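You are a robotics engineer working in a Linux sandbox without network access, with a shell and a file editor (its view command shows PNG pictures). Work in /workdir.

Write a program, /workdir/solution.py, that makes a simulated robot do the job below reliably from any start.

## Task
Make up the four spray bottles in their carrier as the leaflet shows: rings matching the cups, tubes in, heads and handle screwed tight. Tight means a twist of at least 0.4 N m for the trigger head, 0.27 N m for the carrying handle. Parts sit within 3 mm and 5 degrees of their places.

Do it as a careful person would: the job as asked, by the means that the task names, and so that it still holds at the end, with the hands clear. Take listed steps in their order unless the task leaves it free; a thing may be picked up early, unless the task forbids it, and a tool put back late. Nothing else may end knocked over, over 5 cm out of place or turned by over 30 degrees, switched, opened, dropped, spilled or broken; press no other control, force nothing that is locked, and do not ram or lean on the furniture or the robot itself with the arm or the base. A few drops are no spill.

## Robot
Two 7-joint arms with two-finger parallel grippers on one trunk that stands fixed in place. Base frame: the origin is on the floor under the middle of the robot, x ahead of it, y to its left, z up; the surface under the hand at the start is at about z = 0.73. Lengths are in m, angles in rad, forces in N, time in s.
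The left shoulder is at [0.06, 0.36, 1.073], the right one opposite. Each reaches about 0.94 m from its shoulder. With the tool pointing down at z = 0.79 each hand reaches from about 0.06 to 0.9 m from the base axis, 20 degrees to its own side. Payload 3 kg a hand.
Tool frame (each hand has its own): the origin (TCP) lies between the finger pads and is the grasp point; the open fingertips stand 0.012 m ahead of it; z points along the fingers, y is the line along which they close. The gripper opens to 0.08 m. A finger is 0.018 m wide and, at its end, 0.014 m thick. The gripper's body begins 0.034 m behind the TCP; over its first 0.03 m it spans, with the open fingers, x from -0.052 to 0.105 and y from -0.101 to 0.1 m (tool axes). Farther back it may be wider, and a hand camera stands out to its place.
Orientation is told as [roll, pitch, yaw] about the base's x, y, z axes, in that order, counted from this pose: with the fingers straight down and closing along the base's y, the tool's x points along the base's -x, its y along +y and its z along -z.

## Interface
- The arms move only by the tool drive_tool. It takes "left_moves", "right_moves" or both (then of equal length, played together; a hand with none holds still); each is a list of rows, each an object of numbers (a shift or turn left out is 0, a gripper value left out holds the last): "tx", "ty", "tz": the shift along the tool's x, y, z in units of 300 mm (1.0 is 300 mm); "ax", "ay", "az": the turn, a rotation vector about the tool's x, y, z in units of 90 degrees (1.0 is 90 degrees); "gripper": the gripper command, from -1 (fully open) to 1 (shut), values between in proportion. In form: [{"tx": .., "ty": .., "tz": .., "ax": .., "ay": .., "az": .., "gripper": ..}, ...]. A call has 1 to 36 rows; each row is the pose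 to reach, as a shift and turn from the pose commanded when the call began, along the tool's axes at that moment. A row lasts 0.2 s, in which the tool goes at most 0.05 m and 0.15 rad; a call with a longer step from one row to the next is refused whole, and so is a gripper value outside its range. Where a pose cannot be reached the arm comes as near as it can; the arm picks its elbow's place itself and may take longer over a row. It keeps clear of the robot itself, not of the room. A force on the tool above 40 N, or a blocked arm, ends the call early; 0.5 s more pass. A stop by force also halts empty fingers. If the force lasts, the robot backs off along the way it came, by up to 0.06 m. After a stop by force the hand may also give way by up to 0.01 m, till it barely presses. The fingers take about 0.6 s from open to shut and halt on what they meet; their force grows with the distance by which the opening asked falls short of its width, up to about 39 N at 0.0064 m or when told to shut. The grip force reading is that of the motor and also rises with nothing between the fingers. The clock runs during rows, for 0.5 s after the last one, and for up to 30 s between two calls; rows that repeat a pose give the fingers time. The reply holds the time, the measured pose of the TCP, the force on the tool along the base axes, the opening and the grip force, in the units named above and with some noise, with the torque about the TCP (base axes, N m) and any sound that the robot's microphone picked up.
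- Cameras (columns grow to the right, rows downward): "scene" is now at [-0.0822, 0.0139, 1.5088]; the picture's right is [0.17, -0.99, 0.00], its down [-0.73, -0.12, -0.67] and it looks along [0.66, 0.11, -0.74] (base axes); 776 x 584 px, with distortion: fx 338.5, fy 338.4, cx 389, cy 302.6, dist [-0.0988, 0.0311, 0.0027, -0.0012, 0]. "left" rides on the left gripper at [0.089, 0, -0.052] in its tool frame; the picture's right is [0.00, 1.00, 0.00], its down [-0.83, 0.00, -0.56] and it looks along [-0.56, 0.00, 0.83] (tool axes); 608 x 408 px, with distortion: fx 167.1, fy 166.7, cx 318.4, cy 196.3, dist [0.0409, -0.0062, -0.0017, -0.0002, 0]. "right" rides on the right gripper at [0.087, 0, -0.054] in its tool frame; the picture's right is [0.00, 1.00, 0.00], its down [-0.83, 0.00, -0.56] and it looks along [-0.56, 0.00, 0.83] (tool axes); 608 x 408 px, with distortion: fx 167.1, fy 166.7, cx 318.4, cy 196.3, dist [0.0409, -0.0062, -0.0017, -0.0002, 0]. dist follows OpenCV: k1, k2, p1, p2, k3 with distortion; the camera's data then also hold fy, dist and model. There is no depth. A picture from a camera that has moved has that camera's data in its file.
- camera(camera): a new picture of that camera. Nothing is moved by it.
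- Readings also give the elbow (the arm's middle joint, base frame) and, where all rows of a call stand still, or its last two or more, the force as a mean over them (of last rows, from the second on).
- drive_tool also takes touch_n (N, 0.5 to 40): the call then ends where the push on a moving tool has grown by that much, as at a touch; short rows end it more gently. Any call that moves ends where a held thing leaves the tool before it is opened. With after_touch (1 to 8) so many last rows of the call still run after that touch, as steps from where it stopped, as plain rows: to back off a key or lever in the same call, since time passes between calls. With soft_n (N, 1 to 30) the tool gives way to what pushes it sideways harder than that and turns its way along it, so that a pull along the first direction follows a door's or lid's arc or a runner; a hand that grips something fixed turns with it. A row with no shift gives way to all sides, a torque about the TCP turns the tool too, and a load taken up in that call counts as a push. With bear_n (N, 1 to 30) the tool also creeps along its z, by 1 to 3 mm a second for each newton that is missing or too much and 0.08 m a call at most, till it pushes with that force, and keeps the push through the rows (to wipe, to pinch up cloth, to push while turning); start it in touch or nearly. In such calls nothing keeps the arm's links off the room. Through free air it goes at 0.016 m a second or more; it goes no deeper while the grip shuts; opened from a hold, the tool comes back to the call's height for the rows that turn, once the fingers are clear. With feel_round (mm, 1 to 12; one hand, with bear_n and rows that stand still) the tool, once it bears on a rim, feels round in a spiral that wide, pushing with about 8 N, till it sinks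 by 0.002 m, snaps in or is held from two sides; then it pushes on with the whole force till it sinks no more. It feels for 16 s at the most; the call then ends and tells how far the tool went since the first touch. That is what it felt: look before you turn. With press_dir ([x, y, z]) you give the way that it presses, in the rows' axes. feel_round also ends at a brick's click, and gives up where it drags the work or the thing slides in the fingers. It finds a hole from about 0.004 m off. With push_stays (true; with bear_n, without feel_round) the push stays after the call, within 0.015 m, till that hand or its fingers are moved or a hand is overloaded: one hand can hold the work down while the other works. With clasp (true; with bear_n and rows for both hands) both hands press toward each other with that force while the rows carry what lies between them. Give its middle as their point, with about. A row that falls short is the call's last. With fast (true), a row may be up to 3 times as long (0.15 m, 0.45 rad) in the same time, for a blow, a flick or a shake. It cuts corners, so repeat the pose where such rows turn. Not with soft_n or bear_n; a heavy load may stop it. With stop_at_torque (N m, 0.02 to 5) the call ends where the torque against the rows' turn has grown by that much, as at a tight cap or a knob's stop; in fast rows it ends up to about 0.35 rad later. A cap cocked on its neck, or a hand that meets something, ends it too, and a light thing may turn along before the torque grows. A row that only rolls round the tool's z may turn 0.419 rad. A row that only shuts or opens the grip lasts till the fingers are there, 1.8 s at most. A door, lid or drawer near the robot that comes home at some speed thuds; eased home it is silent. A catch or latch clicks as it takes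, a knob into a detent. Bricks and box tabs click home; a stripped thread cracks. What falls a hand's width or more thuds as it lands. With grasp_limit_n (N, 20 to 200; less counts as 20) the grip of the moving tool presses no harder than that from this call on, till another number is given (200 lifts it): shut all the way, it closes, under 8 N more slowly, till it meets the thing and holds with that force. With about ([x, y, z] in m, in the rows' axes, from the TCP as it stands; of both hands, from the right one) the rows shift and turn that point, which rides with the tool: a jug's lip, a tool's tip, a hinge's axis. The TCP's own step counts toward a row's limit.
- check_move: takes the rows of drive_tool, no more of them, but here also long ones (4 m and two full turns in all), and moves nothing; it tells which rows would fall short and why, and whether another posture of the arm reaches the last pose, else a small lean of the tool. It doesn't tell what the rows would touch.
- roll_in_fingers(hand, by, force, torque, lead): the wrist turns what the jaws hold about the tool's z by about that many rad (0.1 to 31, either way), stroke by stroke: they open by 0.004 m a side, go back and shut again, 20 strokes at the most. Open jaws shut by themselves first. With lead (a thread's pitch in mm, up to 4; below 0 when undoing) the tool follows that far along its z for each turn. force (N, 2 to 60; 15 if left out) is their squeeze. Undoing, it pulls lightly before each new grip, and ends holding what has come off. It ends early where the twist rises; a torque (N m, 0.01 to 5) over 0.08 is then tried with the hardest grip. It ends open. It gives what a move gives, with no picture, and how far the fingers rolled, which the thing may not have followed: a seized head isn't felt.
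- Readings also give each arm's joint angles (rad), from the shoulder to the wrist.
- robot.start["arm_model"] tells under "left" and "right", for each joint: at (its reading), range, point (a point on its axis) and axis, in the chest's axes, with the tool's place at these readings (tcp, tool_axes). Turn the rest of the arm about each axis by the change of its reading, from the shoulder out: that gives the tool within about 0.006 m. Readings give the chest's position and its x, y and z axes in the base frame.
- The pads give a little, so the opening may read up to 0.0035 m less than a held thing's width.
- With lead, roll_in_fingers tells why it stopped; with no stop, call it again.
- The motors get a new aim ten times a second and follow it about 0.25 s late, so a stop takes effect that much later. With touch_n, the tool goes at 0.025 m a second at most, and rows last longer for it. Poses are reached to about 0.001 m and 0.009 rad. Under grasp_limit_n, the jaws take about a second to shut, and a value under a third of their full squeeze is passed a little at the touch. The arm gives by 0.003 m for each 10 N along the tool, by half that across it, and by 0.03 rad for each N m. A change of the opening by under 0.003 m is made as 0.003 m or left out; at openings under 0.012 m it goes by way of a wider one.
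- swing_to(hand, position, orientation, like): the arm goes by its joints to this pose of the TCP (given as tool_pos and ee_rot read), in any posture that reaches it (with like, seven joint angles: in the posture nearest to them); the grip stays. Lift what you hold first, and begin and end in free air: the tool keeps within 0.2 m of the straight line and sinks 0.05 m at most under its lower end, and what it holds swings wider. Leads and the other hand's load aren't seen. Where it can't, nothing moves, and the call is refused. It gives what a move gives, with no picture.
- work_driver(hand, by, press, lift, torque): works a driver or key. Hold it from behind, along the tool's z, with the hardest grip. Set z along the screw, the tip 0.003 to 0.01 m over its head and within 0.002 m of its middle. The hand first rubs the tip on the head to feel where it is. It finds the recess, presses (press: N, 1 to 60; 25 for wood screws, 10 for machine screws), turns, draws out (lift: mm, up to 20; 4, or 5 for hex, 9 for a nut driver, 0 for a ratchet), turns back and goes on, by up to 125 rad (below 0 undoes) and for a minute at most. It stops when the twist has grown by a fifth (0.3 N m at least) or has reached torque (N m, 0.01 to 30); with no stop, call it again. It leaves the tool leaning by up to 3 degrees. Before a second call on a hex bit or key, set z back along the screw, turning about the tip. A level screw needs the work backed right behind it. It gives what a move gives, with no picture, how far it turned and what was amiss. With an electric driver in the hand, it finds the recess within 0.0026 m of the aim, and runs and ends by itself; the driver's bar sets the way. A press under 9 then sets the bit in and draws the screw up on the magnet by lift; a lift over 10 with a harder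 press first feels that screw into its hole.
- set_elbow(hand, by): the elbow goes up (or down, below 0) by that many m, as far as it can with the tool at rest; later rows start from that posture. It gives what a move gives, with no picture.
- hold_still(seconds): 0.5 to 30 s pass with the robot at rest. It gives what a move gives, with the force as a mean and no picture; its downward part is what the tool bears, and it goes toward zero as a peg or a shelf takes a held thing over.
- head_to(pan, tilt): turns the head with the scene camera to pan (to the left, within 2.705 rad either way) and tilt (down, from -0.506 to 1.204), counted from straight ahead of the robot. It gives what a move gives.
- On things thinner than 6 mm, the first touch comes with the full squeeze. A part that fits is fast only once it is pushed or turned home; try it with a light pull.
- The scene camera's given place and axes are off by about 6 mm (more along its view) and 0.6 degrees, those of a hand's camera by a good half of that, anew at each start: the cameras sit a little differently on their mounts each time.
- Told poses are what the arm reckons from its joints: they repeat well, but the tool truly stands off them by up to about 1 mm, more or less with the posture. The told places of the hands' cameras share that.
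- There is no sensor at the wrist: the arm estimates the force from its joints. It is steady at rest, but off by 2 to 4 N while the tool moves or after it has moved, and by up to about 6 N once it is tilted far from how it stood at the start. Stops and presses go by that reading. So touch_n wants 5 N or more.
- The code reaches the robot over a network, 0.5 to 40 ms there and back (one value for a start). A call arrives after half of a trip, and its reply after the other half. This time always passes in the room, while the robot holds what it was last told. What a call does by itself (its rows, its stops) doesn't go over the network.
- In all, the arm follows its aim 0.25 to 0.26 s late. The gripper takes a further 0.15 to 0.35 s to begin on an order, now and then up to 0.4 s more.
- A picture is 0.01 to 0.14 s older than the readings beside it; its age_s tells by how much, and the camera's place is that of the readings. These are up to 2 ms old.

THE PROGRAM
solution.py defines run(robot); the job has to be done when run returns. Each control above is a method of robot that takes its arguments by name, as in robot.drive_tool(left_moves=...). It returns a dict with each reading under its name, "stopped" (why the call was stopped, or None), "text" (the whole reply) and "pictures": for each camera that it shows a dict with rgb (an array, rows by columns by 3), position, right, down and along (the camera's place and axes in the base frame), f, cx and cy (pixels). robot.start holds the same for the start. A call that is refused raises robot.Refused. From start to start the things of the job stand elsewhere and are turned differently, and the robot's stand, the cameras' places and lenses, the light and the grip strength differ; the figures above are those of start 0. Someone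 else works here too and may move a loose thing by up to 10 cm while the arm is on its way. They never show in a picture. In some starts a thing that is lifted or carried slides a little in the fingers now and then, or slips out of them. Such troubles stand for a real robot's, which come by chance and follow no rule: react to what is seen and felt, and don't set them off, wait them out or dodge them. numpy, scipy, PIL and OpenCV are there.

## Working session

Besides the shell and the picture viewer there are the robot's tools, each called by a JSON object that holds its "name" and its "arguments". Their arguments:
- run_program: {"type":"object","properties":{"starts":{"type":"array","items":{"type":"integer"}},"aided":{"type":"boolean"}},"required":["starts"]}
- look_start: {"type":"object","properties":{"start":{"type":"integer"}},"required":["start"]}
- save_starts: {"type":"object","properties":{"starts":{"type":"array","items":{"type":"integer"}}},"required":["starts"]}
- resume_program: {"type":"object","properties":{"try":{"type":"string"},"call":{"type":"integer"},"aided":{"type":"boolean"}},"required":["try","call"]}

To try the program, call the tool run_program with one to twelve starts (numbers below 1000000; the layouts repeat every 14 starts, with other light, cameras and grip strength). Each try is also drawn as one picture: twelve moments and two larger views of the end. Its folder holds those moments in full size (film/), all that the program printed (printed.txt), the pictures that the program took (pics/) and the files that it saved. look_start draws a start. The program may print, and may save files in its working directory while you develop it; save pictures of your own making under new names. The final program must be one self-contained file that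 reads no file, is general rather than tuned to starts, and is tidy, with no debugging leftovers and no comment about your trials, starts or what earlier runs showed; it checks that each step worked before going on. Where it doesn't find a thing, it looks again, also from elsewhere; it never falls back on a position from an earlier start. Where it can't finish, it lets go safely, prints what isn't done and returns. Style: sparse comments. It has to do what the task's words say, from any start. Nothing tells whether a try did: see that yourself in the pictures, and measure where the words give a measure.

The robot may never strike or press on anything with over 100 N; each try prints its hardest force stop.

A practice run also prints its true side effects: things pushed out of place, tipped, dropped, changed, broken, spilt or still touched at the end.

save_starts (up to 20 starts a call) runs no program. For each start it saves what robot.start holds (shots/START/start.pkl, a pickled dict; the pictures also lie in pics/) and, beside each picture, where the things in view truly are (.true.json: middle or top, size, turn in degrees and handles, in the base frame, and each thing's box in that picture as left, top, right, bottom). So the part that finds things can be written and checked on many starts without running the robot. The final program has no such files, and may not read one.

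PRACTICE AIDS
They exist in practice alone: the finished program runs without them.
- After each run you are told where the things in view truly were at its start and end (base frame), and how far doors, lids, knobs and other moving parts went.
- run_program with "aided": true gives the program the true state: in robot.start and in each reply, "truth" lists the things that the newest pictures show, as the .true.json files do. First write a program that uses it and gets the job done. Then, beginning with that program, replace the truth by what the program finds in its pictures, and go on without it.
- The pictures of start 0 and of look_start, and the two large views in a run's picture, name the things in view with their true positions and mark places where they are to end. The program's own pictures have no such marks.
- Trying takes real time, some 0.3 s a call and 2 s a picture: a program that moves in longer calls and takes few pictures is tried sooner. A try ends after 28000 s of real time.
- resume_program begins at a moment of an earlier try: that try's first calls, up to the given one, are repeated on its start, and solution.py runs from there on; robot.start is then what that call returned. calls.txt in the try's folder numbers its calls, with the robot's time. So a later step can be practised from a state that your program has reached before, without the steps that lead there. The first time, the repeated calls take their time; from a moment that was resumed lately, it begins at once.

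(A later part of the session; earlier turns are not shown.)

```bash
cd /workdir/dev; cat p5_world.py
```

```text
class Part:
    def __init__(self, kind, pose, state='loose'):
        self.kind, self.pose, self.state, self.done = kind, pose, state, set()

    @property
    def middle(self):
        return self.pose(self.kind.middle)

    @property
    def upright(self):
        return self.pose.z[2] > 0.7

    @property
    def thing(self):
        return self.pose, self.kind.solids


def within(points, bounds, margin=0.0):
    return np.all([(points[..., i] > lo - margin) & (points[..., i] < hi + margin) for i, (lo, hi) in enumerate(bounds)], 0)


def grid(xs, ys, z):
    return np.stack(np.meshgrid(xs, ys, [z], indexing='ij'), -1)[:, :, 0]


class World:
    """What stands where."""

    def __init__(self, station, colours):
        self.station, self.colours, self.leaflet, self.parts, self.care = station, colours, [], [], 1.0

    def cups(self, station=None):
        return [((station or self.station) * Pose(place), CUP[colour]) for place, colour in zip(CUP_PLACES, self.colours)]

    def things(self, but=()):
        fixed = [(self.station, FIXTURE)] + self.cups() + self.leaflet
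        return fixed + [part.thing for part in self.parts if part not in but]

    def count(self, kind):
        return sum(part.kind is kind for part in self.parts)

    def fitted(self, kind, place):
        return next((part for part in self.parts if part.kind is kind and part.state == 'fitted' and norm(flat(part.pose.p - place)) < .012), None)

    def under(self, part):
        """What the part is fitted to."""
        near = [thing for thing in self.cups() + [other.thing for other in self.parts if other is not part]
                if norm(flat(thing[0].p - part.pose.p)) < .01]
        return near + [(self.station, TRAY + STUD)]

    def ground(self, points, margin=0.0):
        return self.station.p[2] - BOARD_THICKNESS * ~within(self.station.inv()(points), BOARD, margin)

    def cast(self, view):
        """The camera's colour cast, told from the board's wood."""
        points = grid(np.arange(-.2, .11, .01), np.arange(-.42, .42, .01), 0).reshape(-1, 3)
        points = self.station(points[abs(points[:, :2]).max(1) > .12])
        c = np.log(sample(view.rgb, view.project(points[view.shows(points)])).clip(1, 255))
        return np.exp(np.median(c - c[:, 1:2], 0) + np.median(c[:, 1])) / [156, 130, 95]

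    def prepare(self, view):
        """Tells the view where it sees the bare board or desk, against which a clear bottle shows."""
        d, back = view.directions(), self.station.inv()
        eye, local = back(view.pose.p), d @ np.float32(back.R.T)
        on_board, on_desk = (within(eye + local * ((z - eye[2]) / np.minimum(local[..., 2:], -1e-3)), bounds, margin)
                             for z, bounds, margin in ((0, BOARD, -.002), (-BOARD_THICKNESS, DESK, -.004)))
        blocked = hidden(view.pose.p, view.pose.p + unit(d[::4, ::4].reshape(-1, 3)), view.blockers)
        blocked = cv2.resize(blocked.reshape(d[::4, ::4].shape[:2]).astype(np.uint8), d.shape[1::-1])
        free = cv2.dilate(blocked, np.ones((7, 7))) == 0
        view.telling = {'free': free, **dict.fromkeys(COLOURS, free), **dict.fromkeys(('clear', 'white', 'dark', 'black'), on_desk & free)}
        view.tint = np.where(on_board, .47, .27).astype(np.float32)
        return view


def find_carrier(view):
    """The carrier's rough place and the colours of its cups, or None."""
    places = grid(np.arange(.3, 1.0, .006), np.arange(-.4, .4, .006), BOARD_Z).reshape(-1, 1, 3)
    best = (0.0,)
    for yaw in np.arange(-40, 41, 10) * DEG:
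        rims = [view.project(places + (circle(.03, CUP_HEIGHT, 10) + place) @ rot(Z * yaw).T) for place in CUP_PLACES]
        fits = np.sqrt(np.clip([[sample(view.share(c), uv).mean(1) for c in COLOURS] for uv in rims], 0, 1))
        for order in permutations(range(4)):
            score = fits[range(4), order].mean(0)
            i = score.argmax()
            if score[i] > best[0]:
                best = score[i], Pose(places[i, 0], rot(Z * yaw)), [COLOURS[k] for k in order]
    return World(*best[1:]) if best[0] > .75 else None


def cup_sights(view, cups):
    return [(view, *cup, [other for other in cups if other is not cup]) for cup in cups]


def calibrate_scene(world, view):
    def sights(x):
        view.mount = x
        return cup_sights(view, world.cups()) + [(view, world.station, BOARD_TOP, [])]

    sigma = [.006, .006, .012, .01, .01, .01]
    x = fit(np.zeros(6), sigma, lambda x: sights(x)[:4], (10, 6, 3, 2))[0]
    view.mount = fit(x, sigma, sights, (5, 3, 2, 1.5), np.zeros(6))[0]
    return view.mount


def calibrate_hand(world, views, tool, gap):
    """The camera's mount and the carrier's place, from the cups in several views and the finger pads in the first."""
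    def station(x):
        return world.station.turned(Z * x[3]).shifted(x[:3])

    def sights(x, board=()):
        for view in views + [bare]:
            view.mount = x[4:]
        cups = world.cups(station(x))
        return ([s for view in views for s in cup_sights(view, cups)] + [(bare, tool, finger_pads, [])]
                + [(view, station(x), board, cups + [(station(x), FIXTURE)]) for view in views if board])

    bare, finger_pads = copy(views[0]), pads(gap)
    bare.blockers = ()
    sigma = [.012, .012, .001, .05, .004, .004, .008, .008, .008, .008]
    x = fit(np.zeros(10), sigma, sights, (14, 10, 7, 5, 3, 2))[0]
    x, agreement, _ = fit(x, sigma, lambda x: sights(x, BOARD_TOP), (3, 2, 1.5), np.zeros(10))
    sights(x)
    return x[4:], station(x), agreement


def find_leaflet(world, views):
    def place(x):
        return world.station * Pose([x[0], x[1], -BOARD_THICKNESS], rot(Z * x[2]) @ rot(Y * x[3]))

    def frame(inset):
        y, z = .21 - inset, .302 - inset
        corners = vec([0, y, inset], [0, y, z], [0, -y, z], [0, -y, inset], [0, y, inset])
        return np.vstack([np.linspace(a, b, 12) for a, b in zip(corners, corners[1:])])

    places = grid(np.arange(.1, .35, .006), np.arange(-.3, .3, .006), 0).reshape(-1, 1, 3)
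    light, best = np.log(cv2.GaussianBlur(views[0].rgb[..., 1], (0, 0), .6) + 4), (-1.0,)
    for yaw in np.arange(-27, 28, 3) * DEG:
        inside, outside = (sample(light, views[0].project(places @ world.station.R.T + place([0, 0, yaw, 26 * DEG])(frame(m))))
                           for m in (.004, -.008))
        score = np.clip(inside - outside, -.3, .3).mean(1)
        best = max(best, (score.max(), *places[score.argmax(), 0, :2], yaw))
    if best[0] < .12:
        return []
    x = fit([*best[1:], 26 * DEG], [.01, .01, .03, .05], lambda x: [(v, place(x), LEAFLET, []) for v in views], (6, 4, 3, 2))[0]
    return [(place(x), LEAFLET), (place(x * [1, 1, 1, 0]), LEAFLET_FOOT)]


def probes(solids, rest):
    """Points in and beside a resting part, each with the colour to test there and a weight."""
    found, around = [], circle(1, 0, 8)
    for s in solids:
        if s.bore:
            inner = circle((s.bore[0] + s.verts[:, 0].max()) / 2, s.middle[2], 10)
        else:
            inner = s.spread(max(.008, s.radius / 2.5))
            inner = s.middle + (inner - s.middle) * np.maximum(.6, 1 - .005 / np.linalg.norm(inner - s.middle, axis=1))[:, None]
            inner = inner[np.linspace(0, len(inner) - 1, min(len(inner), 8 + int(200 * s.radius))).astype(int)]
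        corners = rest(s.verts)
        outer = corners[np.argmax(corners @ around.T + 1e-6 * corners[:, 2:], 0)] + .009 * around
        outer = outer[np.min([o.distance(rest.inv()(outer)) for o in solids], 0) > .005]
        weight = s.radius ** 1.5 / sum(o.radius ** 1.5 for o in solids)
        found += [(p, s.colour, weight / len(inner)) for p in rest(inner)] + [(p, s.colour, -.05 * weight) for p in outer]
    return found


class Search:
    """Finds parts that rest on the desk, from several views at once."""
    STEP, PAD, PROBES = .003, 45, {}

    def __init__(self, world, views, near=None, radius=.15):
        self.world, self.views = world, views
        corners = world.station(box((-.26, .36), (-.6, .63), [0])) if near is None else near + radius * vec(-X - Y, X + Y)
        lo, hi = corners.min(0) - self.PAD * self.STEP, corners.max(0) + self.PAD * self.STEP
        self.cells = grid(np.arange(lo[0], hi[0], self.STEP), np.arange(lo[1], hi[1], self.STEP), 0)
        self.cells[..., 2] = world.ground(self.cells)
        self.pixels, self.evidence, self.layers = {}, {}, {}
        self.covers, self.taken = [{} for _ in views], []
        for thing in world.things():
            self.cover(*thing)

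    def cover(self, pose, solids):
        """Marks what a known thing hides and explains."""
        for view, masks in zip(self.views, self.covers):
            for s in solids:
                view.paint(masks.setdefault(s.colour or 'any', np.zeros(view.rgb.shape[:2], np.uint8)), pose, s, 1)
        for s in solids:
            corners = pose(s.middle + .85 * (s.verts - s.middle))
            cells = ((corners - self.cells[0, 0])[:, 1::-1] / self.STEP).round().astype(np.int32)
            if s.colour != 'any':
                self.taken.append((cv2.convexHull(cells), corners[:, 2].min() - BOARD_Z, corners[:, 2].max() - BOARD_Z))
        self.evidence, self.layers = {}, {}

    def witness(self, colour):
        """For each view, the log likelihood of the colour times its weight, and the weight."""
        if colour not in self.evidence:
            self.evidence[colour] = []
            for view, masks in zip(self.views, self.covers):
                share, covered = view.share(colour), np.any(list(masks.values()), 0)
                alike = {'clear': masks, 'new': (), 'white': (colour, 'any', 'clear'), 'dark': (colour, 'any', 'clear')}.get(colour, (colour, 'any'))
                explained = np.any([m for c, m in masks.items() if c in alike], 0)
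                weight = np.float32(view.telling[colour] * np.where(covered, share * ~explained, 1))
                self.evidence[colour].append(np.dstack([np.log(share + .3) * weight, weight]))
        return self.evidence[colour]

    def pixels_of(self, points):
        return [np.where(((points - v.pose.p) @ v.pose.z > .02)[..., None], v.project(points), -9).astype(np.float32) for v in self.views]

    def likelihood(self, colour, pixels):
        total = sum(cv2.remap(e, uv, None, cv2.INTER_LINEAR) for e, uv in zip(self.witness(colour), pixels))
        return np.exp((total[..., 0] - .2) / (total[..., 1] + .3)) - .3

    def layer(self, colour, height):
        if height not in self.pixels:
            self.pixels[height] = self.pixels_of(self.cells + Z * height)
        if (colour, height) not in self.layers:
            self.layers[colour, height] = self.likelihood(colour, self.pixels[height])
            for outline, low, high in self.taken:
                if low < height < high:
                    cv2.fillConvexPoly(self.layers[colour, height], outline, -.3)
        return self.layers[colour, height]

    def candidates(self, kind):
        """The best place for each way to rest, best first."""
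        if kind not in self.PROBES:
            self.PROBES[kind] = [probes(kind.solids, rest) for rest in kind.rests]
        pad, found = self.PAD, []
        places = self.cells[pad:-pad, pad:-pad]
        rows, columns = places.shape[:2]
        for rest, marks in zip(kind.rests, self.PROBES[kind]):
            score = np.zeros((rows, columns), np.float32)
            for p, colour, weight in marks:
                i, j = pad + np.round(p[:2] / self.STEP).astype(int)
                step = .006 if p[2] < .03 else .012
                layer = self.layer(colour, round(step * round(p[2] / step), 3))
                score = cv2.scaleAdd(layer[i:i + rows, j:j + columns], weight, score)
            at = np.unravel_index(score.argmax(), score.shape)
            found.append((float(score[at]), rest.shifted(places[at])))
        return sorted(found, key=lambda f: -f[0])

    def flanks(self, p, R):
        """How well the sides of bottles in these poses meet edges."""
        radii, heights = np.transpose([(.0268, z) for z in np.linspace(.01, .09, 6)] + [(.0195, .107), (.0115, .133), (.0115, .146)])
        axis, total = p[:, None] + (heights[:, None] - BOTTLE.middle[2]) * R[:, None, :, 2], 0
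        for view in self.views:
            out = radii[:, None] * unit(np.cross(R[:, None, :, 2], axis - view.pose.p))
            for side in (1, -1):
                uv = view.project(axis + side * out)
                n = unit(uv - view.project(axis))
                across = np.dstack([n ** 2, n[..., 0] * n[..., 1], np.ones(uv.shape[:2])])
                found = cv2.remap(view.edges, uv.astype(np.float32), None, cv2.INTER_LINEAR)
                total = total + np.c_[(found * across)[..., :3].sum((1, 2)), found[..., 3].sum(1)]
        return total[:, 0] / (total[:, 1] + 20)

    def strays(self, kind):
        """Likely poses of any tilt and height, best first, climbed to from random ones."""
        marks = [mark for mark in probes(plain(kind, 'new'), Pose()) if mark[2] > 0]
        points, colours, weights = (np.array(column) for column in zip(*marks))
        cores = np.array([(*c, -s.distance(c[None])[0]) for s in kind.solids for z in (-.25, 0, .25)
                          for c in [(s.low + s.high) / 2 + Z * z * (s.high - s.low)]])
        known = cKDTree(np.vstack([pose(s.skin[np.hypot(*s.skin[:, :2].T) > (s.bore or [-1])[0]]) for pose, solids in self.world.things() for s in solids]))
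        points, random = points - kind.middle, np.random.default_rng(0)

        def scores(p, R):
            places = p[:, None] + points @ R.transpose(0, 2, 1)
            score = sum(self.likelihood(c, self.pixels_of(places[:, colours == c])) @ weights[colours == c] for c in set(colours))
            inside = cores[:, 3] - known.query(p[:, None] + (cores[:, :3] - kind.middle) @ R.transpose(0, 2, 1), distance_upper_bound=.03)[0]
            sunk = np.maximum(inside.max(1) - .002, self.world.ground(p) - places[..., 2].min(1)).clip(0)
            unseen = hidden(self.views[0].pose.p, p, self.world.leaflet[:1]) | ~within(self.world.station.inv()(p), DESK, .01)
            return score - 30 * sunk - 3 * unseen + (4 * self.flanks(p, R) if kind is BOTTLE else 0)

        heights, lead = np.arange(.006, .13, .012).round(3), min(set(colours))
        volume = np.array([cv2.GaussianBlur(self.layer(lead, height), (0, 0), 1) for height in heights])
        k, i, j = np.unravel_index(random.choice(np.argsort(-volume, axis=None)[:6000], 30000), volume.shape)
        R = Rotation.random(len(k), 0).as_matrix()
        p = self.cells[i, j] + heights[k, None] * Z - np.einsum('nij,nj->ni', R, random.choice(points[colours == lead], len(k)))
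        score = scores(p, R)
        keep = np.argsort(-score)[:400]
        p, R, score = p[keep], R[keep], score[keep]
        for spread in np.geomspace(1, .15, 120):
            near = p + random.normal(0, .007 * spread, p.shape)
            turned = Rotation.from_rotvec(random.normal(0, .2 * spread, p.shape)).as_matrix() @ R
            new = scores(near, turned)
            better = new > score
            p[better], R[better], score[better] = near[better], turned[better], new[better]
        return [(score[i], Pose(p[i] - R[i] @ kind.middle, R[i])) for i in np.argsort(-score)]

    def best(self, kind, state='loose'):
        """The likeliest part of that kind, its score, and the share of its outline that agrees."""
        poses, count, spacing = (self.strays(kind), 30, .012) if state == 'stray' else (self.candidates(kind), 4, .03)
        known, tried, found = [part.pose for part in self.world.parts if part.kind is kind], [], []
        for score, pose in poses:
            if len(tried) < count and all(kind.distance(pose, other) > spacing for other in tried + known):
                tried.append(pose)
                part = Part(kind, pose, state)
                part.pose, agreement = refine(self.world, part, self.views)
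                found.append((part, score, agreement * all(kind.distance(part.pose, other) > .008 for other in known)))
        return max(found, key=lambda f: f[2] + .3 * f[1] if state == 'stray' else f[1] * (f[2] + .3))


def refine(world, part, views, solids=None, shift=.006, tilt=None, reaches=(6, 4, 3, 2, 1.5)):
    """A part's pose fitted to the views, and the share of its outline that agrees."""
    uneven = np.ptp(world.ground(part.pose(part.kind.skin[::5]) + box((-.006, .006), (-.006, .006), [0])[:, None])) > 0
    if part.state == 'stray':
        rise, usual, solids = shift, .15, solids or plain(part.kind)
    elif part.upright and part.kind not in RINGS.values():
        rise, usual = .004 if uneven else .001, .01
    else:
        rise, usual = (.004, .03 if part.kind is BOTTLE else .25) if uneven else (.001, .03 if part.kind is BOTTLE else .1)
    tilt = min(usual, tilt or usual)
    others = [(pose, [s for s in pieces if s.colour != 'clear']) for pose, pieces in world.things([part])
              if norm((pose.p - part.middle)[:2]) < .3 or pose is world.station]

    def pose(x):
        return part.pose.turned(x[3:], part.middle).shifted(x[:3])

    x, agreement, _ = fit(np.zeros(6), [shift, shift, rise, tilt, tilt, .15],
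                          lambda x: [(view, pose(x), solids or part.kind.solids, others) for view in views], reaches)
    return pose(x), agreement


def whiteness(views, points, things):
    """From 0 to 1, how white the points are in all the views that show them."""
    shown = [(view, points[view.shows(points) & ~hidden(view.pose.p, points, things)]) for view in views]
    shares = [sample(view.share('white'), view.project(seen)).mean() for view, seen in shown if len(seen) > len(points) / 2]
    return np.exp(np.log(np.clip(shares or [1], .05, 1)).mean())


def verify(world, part, views, shift, tilt=None, reaches=(6, 4, 3, 2, 1.5)):
    """As refine, by colours and by plain edges too, since pale parts may not stand out."""
    shown = part.kind.top if part.state == 'fitted' else slice(None)
    (one, by_colour), (other, by_edges) = (refine(world, part, views, solids[shown], shift, tilt, reaches)
                                           for solids in (part.kind.solids, plain(part.kind)))
    pose, agreement = one if by_colour > .5 else other, (by_colour + by_edges) / 2
    if part.kind is TUBE and part.state == 'fitted':
        agreement *= whiteness(views, pose(np.r_[circle(.002, .154, 6), circle(.0085, .141, 12)]), world.things([part]) + [(pose, TUBE.solids[3:])])
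    return pose, agreement


def is_gone(world, part, view):
    """Whether the view shows a part's place well, but not the part."""
    points = contour(view, *part.thing, world.things([part]))[0]
    return len(points) > 50 and norm(part.middle - view.pose.p) < .35 and verify(world, part, [view], .002, .02, (4, 2))[1] < .27


@lru_cache(None)
def plain(kind, cue=None):
    """A part's solids with another cue than colour for the pale ones: by default, any edge."""
    return [s if s.colour in COLOURS else Solid(s.verts, cue or 'any ' + s.colour, s.bore) for s in kind.solids]


def tube_swing(view, tool, hold):
    """A held tube swings along the line of sight, so that only the end of its shaft tells how far."""
    swings = np.arange(-14, 14, .25) * DEG
    tips = tool([rot(Y * swing) @ (hold.p + .002 * X) for swing in swings])
    light = np.log(8 + sample(cv2.GaussianBlur(view.rgb, (0, 0), .7), view.project(tips)).clip(0))
    step = light[6:] - light[:-6]
    change = np.linalg.norm(step - .7 * step.mean(1, keepdims=True), axis=1)
    first = np.argmax(change > .1)
    return swings[3 + first + change[first:first + 5].argmax()] if first else 0.0


def refine_hold(view, tool, kind, hold):
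    """How a part lies in the fingers, where it can slide, swing and roll between the pads, and the share that agrees."""
    by_bar = kind is HANDLE and abs(hold.R[1, 0]) < .5
    sigma = vec(.003, .0004, .003, .008, .01 if kind is TUBE else .08, .008, .05)

    def pose(x):
        return Pose(x[:3], rot(x[3:6])) * hold.turned(hold.R[:, 0 if by_bar else 2] * x[6], 0 * X if by_bar else None)

    def attempt(x, z, swing, roll, reaches, spread=sigma):
        x, agreement, _ = fit(vec(x, 0, z, 0, swing, 0, roll), spread, lambda x: [(view, tool * pose(x), plain(kind), [])], reaches, np.zeros(7))
        return agreement - .025 * min(norm(x / sigma), 4 + norm(x / spread)), pose(x), agreement

    swings = (0,) if kind is TUBE else (0, .07, -.07)
    slides, rolls = ((0, .003, -.003), (0, .04, -.04, .08, -.08)) if by_bar else ((0,), (0,))
    tries = [attempt(0, 0, 0, 0, (7, 5, 3, 2, 1.5))] + [attempt(*start, (3, 2, 1.5)) for start in product(slides, (0, .003), swings, rolls)]
    if max(found[2] for found in tries) < .6:
        rolls = (0,) if kind.round or by_bar else (0, .3, -.3)
        tries += [attempt(x, z, 3.5 * swing, roll, (9, 7, 5, 3, 2, 1.5), sigma * (2, 1, 2, 2, 3, 2, 5))
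                  for (x, z), swing, roll in product(((0, 0), (0, .007), (.006, 0), (-.006, 0)), swings, rolls)]
    _, found, agreement = max(tries, key=lambda found: found[0])
    if kind is TUBE and abs(hold.z[2]) > .7:
        found = Pose(R=rot(Y * tube_swing(view, tool, found))) * found
    return found, agreement


def refine_marks(view, marks, others):
    """The common shift of some things from where they are thought to be, and the share that agrees."""
    def sights(x):
        moved = [(pose.shifted(x), solids) for pose, solids in marks]
        return [(view, *mark, others + [m for m in moved if m is not mark]) for mark in moved]

    return fit(np.zeros(3), [.002, .002, .0005], sights, (5, 3, 2, 1.5))[:2]
```

```bash
cd /workdir/dev; cat p6_plan.py
```

```text
def pieces(gap, kind=None, hold=None):
    """What moves with the tool: each solid with its pose in the tool, its margin, and whether it may touch the work."""
    found = [(s, None, .004, False) for s in PALM] + [(s, None, .008, False) for s in WRIST]
    found += [(s, None, .002, True) for s in fingers(round(gap, 3))]
    return found + [(s, hold, .002, True) for s in (kind.solids if kind else [])]


class Room:
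    """All that a hand may run into; work are the solids that its fingers and its load may touch."""
    FAR = .03

    def __init__(self, world, work=(), but=(), extra=()):
        def points(things):
            return np.vstack([np.zeros((0, 3))] + [pose(s.skin) for pose, solids in things for s in solids])

        def is_work(pose, solid):
            return any(solid in solids and norm(pose.p - p.p) < 1e-9 for p, solids in work)

        rest = points([(pose, [s for s in solids if not is_work(pose, s)]) for pose, solids in world.things(but) + list(extra)])
        self.world, self.points = world, np.vstack([rest, points(work)])
        self.clouds = [(cloud, cKDTree(cloud, 64, False, balanced_tree=False)) for cloud in (self.points, rest)]
        self.tree = self.clouds[0][1]

    def clearance(self, pose, body, chain=None, q=None, enough=-1.0):
        """The least room left beyond the margins, up to FAR; ends early once that is under enough."""
        least, wall, care = self.FAR, self.world.station.inv(), self.world.care
        if q is not None:
            middles, radii = chain.balls(q)
            room = np.minimum(self.tree.query(middles, distance_upper_bound=.15)[0], middles[:, 2] - BOARD_Z)
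            least = min(least, (np.minimum(room, wall(middles)[:, 1] - DESK[1][0]) - radii).min() - .008 * care)
        for solid, place, margin, touches in body:
            if least < enough:
                break
            frame, reach = pose * place if place else pose, max(least, 0) + margin
            corners = frame(solid.verts)
            if corners[:, 2].min() < BOARD_Z + .04 and not place:
                least = min(least, (corners[:, 2] - self.world.ground(corners, .003)).min() - (.001 if touches else margin) * care)
            least = min(least, wall(corners)[:, 1].min() - DESK[1][0] - .015 * care)
            points, tree = self.clouds[touches]
            points = frame.inv()(points[tree.query_ball_point(frame(solid.middle), solid.radius + reach, return_sorted=False)])
            points = points[np.all((points > solid.low - reach) & (points < solid.high + reach), 1)]
            if len(points):
                least = min(least, solid.distance(points).min() - margin * care)
        return least


def backed(pose, by):
    return pose.shifted(-pose.z * by)


def tilt(pose):
    return angle(pose.z, -Z)


def room_along(hand, room, stops, q):
    """The least clearance at the (pose, body) stops, which lie near posture q; negative if one is out of reach."""
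    qs, ok = hand.chain.solve([pose for pose, _ in stops], q, 8)
    if not ok.all() or np.isinf(hand.chain.strain(qs)).any():
        return -1.0
    least = room.FAR
    for (pose, body), q in zip(stops, qs):
        least = min(least, room.clearance(pose, body, hand.chain, q, 0.0))
        if least < 0:
            break
    return least


def reluctance(hand, pose):
    """The cost of reaching across to the other side, and of going where the hand has failed before."""
    across = -hand.sign * pose.p[1]
    failures = sum(norm(pose.p - other.p) < .1 and abs(pose.R - other.R).max() < .2 for other in hand.shunned)
    return 2 * max(0, across) + 6 * max(0, across - .1) + 1.2 * failures


def cheapest(hand, room, poses, costs, stops, limit=np.inf, count=1):
    """The best of the poses as (cost, index, posture); stops(i) is what must be clear for each."""
    usable = [i for i, pose in enumerate(poses) if costs[i] < limit and pose.z[2] < .1
              and norm(pose.p - .207 * pose.z - hand.chain.shoulder) < .8]
    if not usable:
        return []
    qs, strain = hand.chain.postures([poses[i] for i in usable])
    found, total = [], strain + [costs[i] + reluctance(hand, poses[i]) for i in usable]
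    for k in np.argsort(total):
        if total[k] >= (found[count - 1][0] if len(found) >= count else limit):
            break
        least = room_along(hand, room, stops(usable[k]), qs[k])
        if least >= 0:
            found.append((total[k] + .6 * np.exp(-least / .004), usable[k], qs[k]))
            found.sort(key=lambda f: f[0])
    return found[:count]


LEVERS = vec(.7, .7, .3, .5, .25, .3, .12)


def route(hand, room, body, start, goal, floor):
    """Steps (pose, posture, clearance) from one (pose, posture) to another, lifted over what is in the way; or None."""
    (a, qa), (b, qb), chain = start, goal, hand.chain
    n = int(max(norm(b.p - a.p) / .02, abs(qb - qa).max() / .12)) + 2
    share = np.linspace(0, 1, n + 1)[:, None]
    qs, ps = qa + share * (qb - qa), a.p + share * (b.p - a.p)
    Rs = chain.forward(qs)[1]
    Rs[0], Rs[-1] = a.R, b.R
    ends = [(end, min(room.clearance(end, body), .02)) for end in (a, b)]

    def wanted(pose):
        return min([.02] + [c - .001 + .25 * norm(pose.p - end.p) for end, c in ends])

    def clear(pose):
        return room.clearance(pose, body, enough=wanted(pose)) >= wanted(pose)

    z = np.maximum(ps[:, 2], floor)
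    for i in range(1, n):
        while not clear(Pose(level(ps[i], z[i]), Rs[i])):
            z[i] += .012
            if z[i] > 1.3:
                return None
    lifted = np.where(z > ps[:, 2], z, 0)
    z = np.maximum(z, np.max([lifted, np.roll(lifted, 1), np.roll(lifted, -1)], 0))
    z = np.maximum(z, np.minimum(np.maximum.accumulate(z), np.maximum.accumulate(z[::-1])[::-1]))
    corners = [(a, qa)] + [(Pose(level(p, h), R), q) for p, h, R, q in zip(ps, z, Rs, qs)] + [(b, qb)]
    path, seeds = [a], [qa]
    for (p0, _), (p1, q) in zip(corners, corners[1:]):
        count = int(np.ceil(max(norm(p1.p - p0.p) / .025, abs(p1.R - p0.R).max() / .3) - 1e-6))
        path += [p0.toward(p1, (k + 1) / count) for k in range(count)]
        seeds += [q] * count
    qs, ok = chain.solve(path, np.array(seeds))
    if not ok[1:].all() or np.isinf(chain.strain(qs[1:])).any() or abs(np.diff(qs, axis=0)).max() > .7:
        return None
    steps = [(pose, q, room.clearance(pose, body, chain, q)) for pose, q in zip(path, qs)]
    if all(c >= min(wanted(pose) - .002, .002) for pose, _, c in steps[1:]):
        return steps


def wander(hand, room, body, start, goal, seed):
    """A route found by two random trees of postures that grow toward each other, with its corners cut; or None."""
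    chain, random = hand.chain, np.random.default_rng(seed)
    trees = [[[(pose, q, room.clearance(pose, body, chain, q))]] for pose, q in (start, goal)]
    ends = [tree[0][0] for tree in trees]

    def step(pose, q):
        wanted = min([.012] + [c - .001 + .1 * norm(pose.p - end.p) for end, _, c in ends])
        clearance = room.clearance(pose, body, chain, q, wanted)
        return clearance >= wanted and pose.p[0] > min(.3, start[0].p[0], goal[0].p[0]) - .02 and (pose, q, clearance)

    def reach(a, b, most=None):
        """The steps from posture a toward b as far as they are clear, and whether they get there."""
        qs = np.linspace(a, b, int(norm((b - a) * LEVERS) / .02) + 2)[1:]
        steps = list(takewhile(bool, map(step, chain.poses(qs[:most]), qs)))
        return steps, len(steps) == len(qs)

    def grow(tree, target, most=None):
        branch = min(tree, key=lambda branch: norm((branch[-1][1] - target) * LEVERS))
        steps, there = reach(branch[-1][1], target, most)
        tree += [branch + steps[:i + 1] for i in range(len(steps))[::-4]][::-1]
        return branch + steps, there

    low, high = chain.range[:, 0] + .1, chain.range[:, 1] - .1
    low[3] = .8
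    for turn in range(500):
        target = random.normal(start[1] + random.random() * (goal[1] - start[1]), .5).clip(low, high) * (1, 1, 0, 1, 1, 1, 1)
        mine, _ = grow(trees[turn % 2], target, 12)
        theirs, met = grow(trees[1 - turn % 2], mine[-1][1])
        if met:
            steps = (mine + theirs[-2::-1])[::-1 if turn % 2 else 1]
            for _ in range(30):
                i, j = sorted(random.choice(len(steps), 2, False))
                cut, there = reach(steps[i][1], steps[j][1])
                steps = steps[:i + 1] + cut + steps[j + 1:] if there else steps
            return steps + ends[1:]


def routes(hand, room, body, start, goal, floor):
    """The direct route, high if it can be, then some by way of other places, then any."""
    yield from (route(hand, room, body, start, goal, z) for z in sorted({floor, 0}, reverse=True))
    (a, qa), (b, qb) = start, goal
    for p in ((a.p + b.p) / 2, a.p, b.p):
        for share in (1, 0):
            seed = qa + share * (qb - qa)
            via = Pose(p + .12 * unit(flat(hand.chain.shoulder - p)) + .07 * Z, hand.chain.poses([seed])[0].R)
            (q,), (ok,) = hand.chain.solve([via], seed, 20)
            if ok and room.clearance(via, body, hand.chain, q) > .008:
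                first = route(hand, room, body, start, (via, q), 0)
                second = first and route(hand, room, body, (via, q), goal, 0)
                yield second and first + second[1:]
    yield from (wander(hand, room, body, start, goal, seed) for seed in range(3))


def swings(hand, room, body, steps, drift):
    """The steps at which the arm has to swing back to its planned posture, from which its elbow drifts; None if it can't keep clear."""
    chain, q, found = hand.chain, hand.joints, []
    least = min(room.clearance(hand.pose, (), chain, q), 0)

    def fine(q, pose, planned, clearance):
        return (abs(q - planned).max() < max(1.2, abs(hand.joints - steps[0][1]).max() + .3) and chain.strain(q) < chain.strain(planned) + .8
                and room.clearance(pose, (), chain, q) > min(least, clearance) - .002)

    def can_swing(q, pose, planned, clearance):
        qs = np.linspace(q, planned, 3 + int(5 * abs(q - planned).max()))[1:-1]
        return all(room.clearance(p, body) > min(.008, clearance - .002 + 2 * norm(p.p - pose.p)) and room.clearance(p, (), chain, q) > least - .002
                   for p, q in zip(chain.poses(qs), qs))

    while True:
        at = found[-1] if found else 0
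        ahead = [(q, *step) for q, step in zip(chain.track([step[0] for step in steps[at:]], q), steps[at:])]
        good = ahead[:1] + list(takewhile(lambda state: fine(*state), ahead[1:]))
        drifts = [abs(state[0] - state[2]).max() for state in good]
        if len(good) == len(ahead) and drifts[-1] < drift:
            return found
        last = next((i for i in range(len(good))[::-1] if .1 < drifts[i] and can_swing(*good[i])), None)
        if last is None:
            return found if len(good) == len(ahead) else None
        found.append(at + last)
        q = good[last][2]


def arm_things(hand, pose, q, gap):
    """One arm, as something for the other to keep clear of."""
    return [(pose, PALM + WRIST + fingers(round(gap, 3)))] + [(Pose(c), ball(r + .01)) for c, r in zip(*hand.chain.balls(q))]


STAND_OFF, LOOK_BACK = .06, .03
LIFTS = {TUBE: .075, HANDLE: .05}


class Seat:
    """Where a part is to go, how far above that it enters, and what it touches there. A round seat takes it at any turn;
    others are places to lay it down, where it may sink the last bit by itself. A part that sinks deeper by more than slack has missed the seat."""

    def __init__(self, pose, entry, work=(), round_=True, marks=(), slack=.006):
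        self.pose, self.entry, self.hover, self.slack = pose, entry, entry + .012, slack
        self.work, self.round, self.marks = list(work), round_, list(marks)

    def stops(self, tool, kind, hold, opening):
        empty, laden, above = pieces(opening), pieces(opening, kind, hold), tool.shifted(Z * self.hover)
        tool = tool if self.round else tool.shifted(Z * .004)
        return [(tool, laden), (above, laden), (backed(above, LOOK_BACK), laden), (backed(tool, .03), empty), (backed(tool, STAND_OFF), empty)]


class Pick:
    def __init__(self, cost, hand, part, grip, variant, q):
        self.cost, self.hand, self.part, self.grip, self.variant, self.q = cost, hand, part, grip, variant, q

    @property
    def tool(self):
        return self.part.pose * self.variant


def lift_of(part):
    return LIFTS.get(part.kind, .03) if part.upright else .03


def approach(pose, grip, lift):
    body = pieces(grip.opening)
    return [(p, body) for p in (pose, backed(pose, grip.stand_off / 2), backed(pose, grip.stand_off), pose.shifted(Z * lift))]


def plan_picks(hand, part, grip, room, limit=np.inf, count=1, lift=None):
    poses, lift = [part.pose * variant for variant in grip.variants], lift_of(part) if lift is None else lift
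    costs = [grip.cost + tilt(pose) if tilt(pose) < 1.0 or part.upright else np.inf for pose in poses]
    return [Pick(cost, hand, part, grip, grip.variants[i], q)
            for cost, i, q in cheapest(hand, room, poses, costs, lambda i: approach(poses[i], grip, lift), limit, count)]


def plan_place(hand, kind, hold, opening, seat, room, limit=np.inf):
    """The best tool pose for putting a held part on the seat, as (cost, pose, posture)."""
    poses = [(seat.pose * hold.inv()).turned(Z * yaw, seat.pose.p) for yaw in np.arange(0, 360 if seat.round else 1, 15) * DEG]
    costs = [.6 * tilt(pose) for pose in poses]
    if kind is HANDLE:
        around = [part.thing for part in room.world.parts if part.kind is not HANDLE]
        costs = [cost + hidden(pose(LENS.p), seat.pose(circle(.012, 0, 8)), around).mean() for cost, pose in zip(costs, poses)]
    found = cheapest(hand, room, poses, costs, lambda i: seat.stops(poses[i], kind, hold, opening), limit)
    return found and (found[0][0], poses[found[0][1]], found[0][2])


def plan_transfer(world, hands, parts, seat):
    """The easiest pick from which one of the parts can go straight to the seat, or None."""
    best, limit, places = None, np.inf, {}
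    there = Room(world, seat.work, but=parts if len(parts) == 1 else ())
    rooms = [Room(world, [part.thing]) for part in parts]
    for grip in sorted(GRIPS[parts[0].kind], key=lambda g: g.cost + abs(g.lean) * DEG):
        least = .6 * tilt(seat.pose * grip.pose)
        for hand in hands:
            for part, here in zip(parts, rooms):
                if grip.cost + least >= limit or not places.get((hand, grip), True):
                    continue
                for pick in plan_picks(hand, part, grip, here, limit - least):
                    if (hand, grip) not in places:
                        places[hand, grip] = plan_place(hand, part.kind, grip.pose.inv(), grip.opening, seat, there, limit)
                    if places[hand, grip] and pick.cost + places[hand, grip][0] < limit:
                        best, limit = pick, pick.cost + places[hand, grip][0]
    return best


def free_spots(world, room):
    """Places on the board, far apart, with the most room around them first."""
    spots = world.station(grid(np.arange(-.15, .06, .02), np.arange(-.34, .35, .02), 0).reshape(-1, 3))
    standing = room.points[room.points[:, 2] > BOARD_Z + .002]
    low, high = (cKDTree(standing[standing[:, 2] > BOARD_Z + z, :2]).query(spots[:, :2])[0] for z in (0, .04))
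    found = []
    for i in np.argsort(-np.minimum(low, .09) - .5 * np.minimum(high, .15) + .1 * np.maximum(0, .42 - spots[:, 0])):
        if all(norm(spots[i] - spot) > .07 for spot in found):
            found.append(spots[i])
    return found[:6]


def plan_shift(world, hands, part, seat):
    """A pick, and a place to lay the part from where it can go to the seat, or None."""
    kind, here = part.kind, Room(world, [part.thing])
    room, there = Room(world, but=[part]), Room(world, seat.work, but=[part])
    picks = sorted((pick for hand in hands for grip in GRIPS[kind] + MAKESHIFT.get(kind, [])
                    for pick in plan_picks(hand, part, grip, here)), key=lambda pick: pick.cost)[:8]
    fitting = {hand: [grip for grip in GRIPS[kind] if picks and grip.cost <= .2
                      and plan_place(hand, kind, grip.pose.inv(), grip.opening, seat, there)] for hand in hands}
    for spot in free_spots(world, room):
        rests, onward = [rest.shifted(spot) for rest in kind.rests if rest.z[2] < .7 or kind not in (HEAD, TUBE, HANDLE)], {}
        for hand in hands:
            options = [(rest, grip, rest * variant) for rest in rests for grip in fitting[hand] for variant in grip.variants[::2]
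                       if (rest.R @ variant.z)[2] < -.94]
            poses = [pose for _, _, pose in options]
            for cost, i, _ in cheapest(hand, room, poses, list(map(tilt, poses)), lambda i: approach(poses[i], options[i][1], .03), count=14):
                onward[options[i][0]] = min(cost, onward.get(options[i][0], np.inf))
        plans = []
        for pick in picks:
            options = [(Seat(rest, .01, round_=False), cost, variant) for rest, cost in onward.items() for variant in pick.grip.variants]
            poses = [place.pose * variant for place, _, variant in options]
            costs = [pick.cost + cost + tilt(pose) for (_, cost, _), pose in zip(options, poses)]
            for cost, i, _ in cheapest(pick.hand, room, poses, costs, lambda i: options[i][0].stops(
                    poses[i], kind, options[i][2].inv(), pick.grip.opening), min([np.inf] + [plan[0] for plan in plans])):
                plans.append((cost, pick, Seat(poses[i] * pick.grip.pose.inv(), .01, round_=False)))
        if plans:
            return min(plans, key=lambda plan: plan[0])[1:]


def shoves(part, size):
    """Ways to move a lying part, as the point to push and the steps: straight on, or round the other end if it is long."""
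    for turn in np.arange(0, 360, 30) * DEG:
        yield part.middle, [Pose(heading(bearing(part.pose.z) + turn) * s) for s in np.arange(0, .045 * size + .02, .015)]
    ends = part.pose([.01 * Z, (2 * part.kind.middle[2] - .02) * Z])
    for (point, pivot), side in product(permutations(ends) if part.kind in (TUBE, HANDLE) else (), (1, -1)):
        yield point, [Pose().turned(Z * side * a, pivot) for a in np.arange(0, .45 * size + .1, .1)]


def plan_strokes(hands, room, part, point, steps):
    """Where shut fingertips can be set down behind the point and go along with the steps, each as (cost, hand, pose, posture)."""
    skin, way = part.pose(part.kind.skin[::2]), unit(steps[1](point) - point)
    floor = room.world.ground(np.array([step(point - back * way) for step in steps for back in (0, .03)])).max() + .002

    def behind(tool):
        return list(takewhile(lambda pose: min(finger.distance(pose.inv()(skin)).min() for finger in fingers(0.0)) > .003,
                              (tool.shifted(-way * s) for s in np.arange(.2, 0, -.004))))[-1]

    def stops(i):
        return [(pose, pieces(0.0)) for pose in [step * starts[i] for step in steps] + [backed(starts[i], s) for s in (.025, .05)]]

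    starts = [behind(Pose(level(point, floor + tip_depth(lean)), rot(Z * (bearing(way) + yaw * DEG)) @ rot(Y * lean * DEG) @ DOWN))
              for yaw in range(0, 360, 45) for lean in both_ways(0, 20, 40)]
    return [(cost, hand, starts[i], q) for hand in hands for cost, i, q in cheapest(hand, room, starts, list(map(tilt, starts)), stops)]


def plan_push(world, hands, part):
    """A stroke that shoves a lying part to where it can be taken, as (hand, poses, first posture), or None."""
    kind, skin, room = part.kind, part.pose(part.kind.skin[::3]), Room(world, but=[part])
    near = [(pose.inv(), s) for pose, solids in world.things([part]) for s in solids if norm(pose(s.middle) - part.middle) < s.radius + .3]

    def depth(points):
        return max([0, (world.ground(points) - points[:, 2]).max()] + [-s.distance(back(points)).min() for back, s in near])

    for size in (1, 2, 3):
        plans = []
        for point, steps in shoves(part, size):
            moved = Part(kind, steps[-1] * part.pose)
            if depth(np.vstack([step(skin) for step in steps])) < depth(skin) + .009 and within(world.station.inv()(steps[-1](skin)), DESK, -.02).all():
                there, strokes = Room(world, [moved.thing], [part]), plan_strokes(hands, room, part, point, steps)
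                pick = strokes and next((pick for grip in GRIPS[kind] + MAKESHIFT.get(kind, []) for hand in hands
                                         for pick in plan_picks(hand, moved, grip, there)), None)
                plans += [(cost + pick.cost, hand, [step * start for step in steps], q) for cost, hand, start, q in strokes if pick]
        if plans:
            return min(plans, key=lambda plan: plan[0])[1:]


SWEEP = 10 * DEG


def sweep(hand, room, tool, q, body, axis):
    """The postures, by whole steps of turn about the upright through axis, to which the tool can go from here."""
    found = {0: q}
    for way in (1, -1):
        for step in range(way, 34 * way, way):
            pose = tool.turned(Z * step * SWEEP, axis)
            q, ok = hand.chain.solve([pose], found[step - way], 6)
            if not ok[0] or hand.chain.strain(q[0]) > 1.8 or room.clearance(pose, body, hand.chain, q[0], 0) < 0:
                break
            found[step] = q[0]
    return found


def plan_turns(world, hand, part, grips):
    """The picks by which a standing part can be turned, each with its sweep."""
    here, around, found = Room(world, [part.thing]), Room(world, world.under(part), but=[part]), []
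    for grip in sorted(grips, key=lambda g: tilt(g.pose)):
        if tilt(grip.pose) > .01 and any(len(steps) > 22 for _, steps in found):
            break
        for pick in plan_picks(hand, part, grip, here, lift=0):
            found.append((pick, sweep(hand, around, pick.tool, pick.q, pieces(grip.opening, part.kind, grip.pose.inv()), part.pose.p)))
    return found


TWIST = 25 * DEG


def plan_tightening(world, hands, bottle, head):
    """Yields ways to tighten a head: a pick that steadies the bottle, and one on the head as it then has to stand."""
    bottle.pose = Pose(level(head.pose.p, bottle.pose.p[2]), world.station.R)
    room, side = Room(world, [bottle.thing], but=[head]), np.sign(world.station.inv()(head.pose.p)[1])
    holders = [pick for hand in hands for grip in STEADYING for pick in plan_picks(hand, bottle, grip, room, lift=0)]
    stands = [Part(HEAD, Pose(head.pose.p, R)) for R in all_round(UPRIGHT, 36)]
    skins = np.array([stand.pose(HEAD.skin[::4]) for stand in stands])
    for holder in sorted(holders, key=lambda pick: pick.cost - .4 * pick.hand.sign * (side - pick.tool.z[1])):
        other, = (hand for hand in hands if hand is not holder.hand)
        back = backed(holder.tool, holder.grip.stand_off)
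        way_in = [holder.tool] + [back.shifted(Z * up) for up in np.arange(0, .13, .02)]
        gaps = np.min([solid.distance(pose.inv()(skins.reshape(-1, 3))).reshape(len(stands), -1).min(1)
                       for pose in way_in for solid in PALM + fingers(holder.grip.opening)], 0)
        free = [stand for i, stand in enumerate(stands) if gaps[np.arange(i - 3, i + 1)].min() > .005]
        beside, found = Room(world, world.under(head), [head], arm_things(holder.hand, holder.tool, holder.q, .053)), []
        for grip in sorted(FLATS, key=lambda g: abs(g.lean)):
            poses, laden = [stand.pose * grip.pose for stand in free], pieces(grip.opening, HEAD, grip.pose.inv())
            for cost, i, q in cheapest(other, beside, poses, [.5 * tilt(grip.pose)] * len(poses), lambda i: [
                    (poses[i].turned(-Z * turn, head.pose.p), laden) for turn in (TWIST + 5 * DEG, 0)] + approach(poses[i], grip, 0),
                    min([np.inf] + [pick.cost for pick in found])):
                found.append(Pick(cost, other, free[i], grip, grip.pose, q))
        if found:
            yield holder, found[-1]
```

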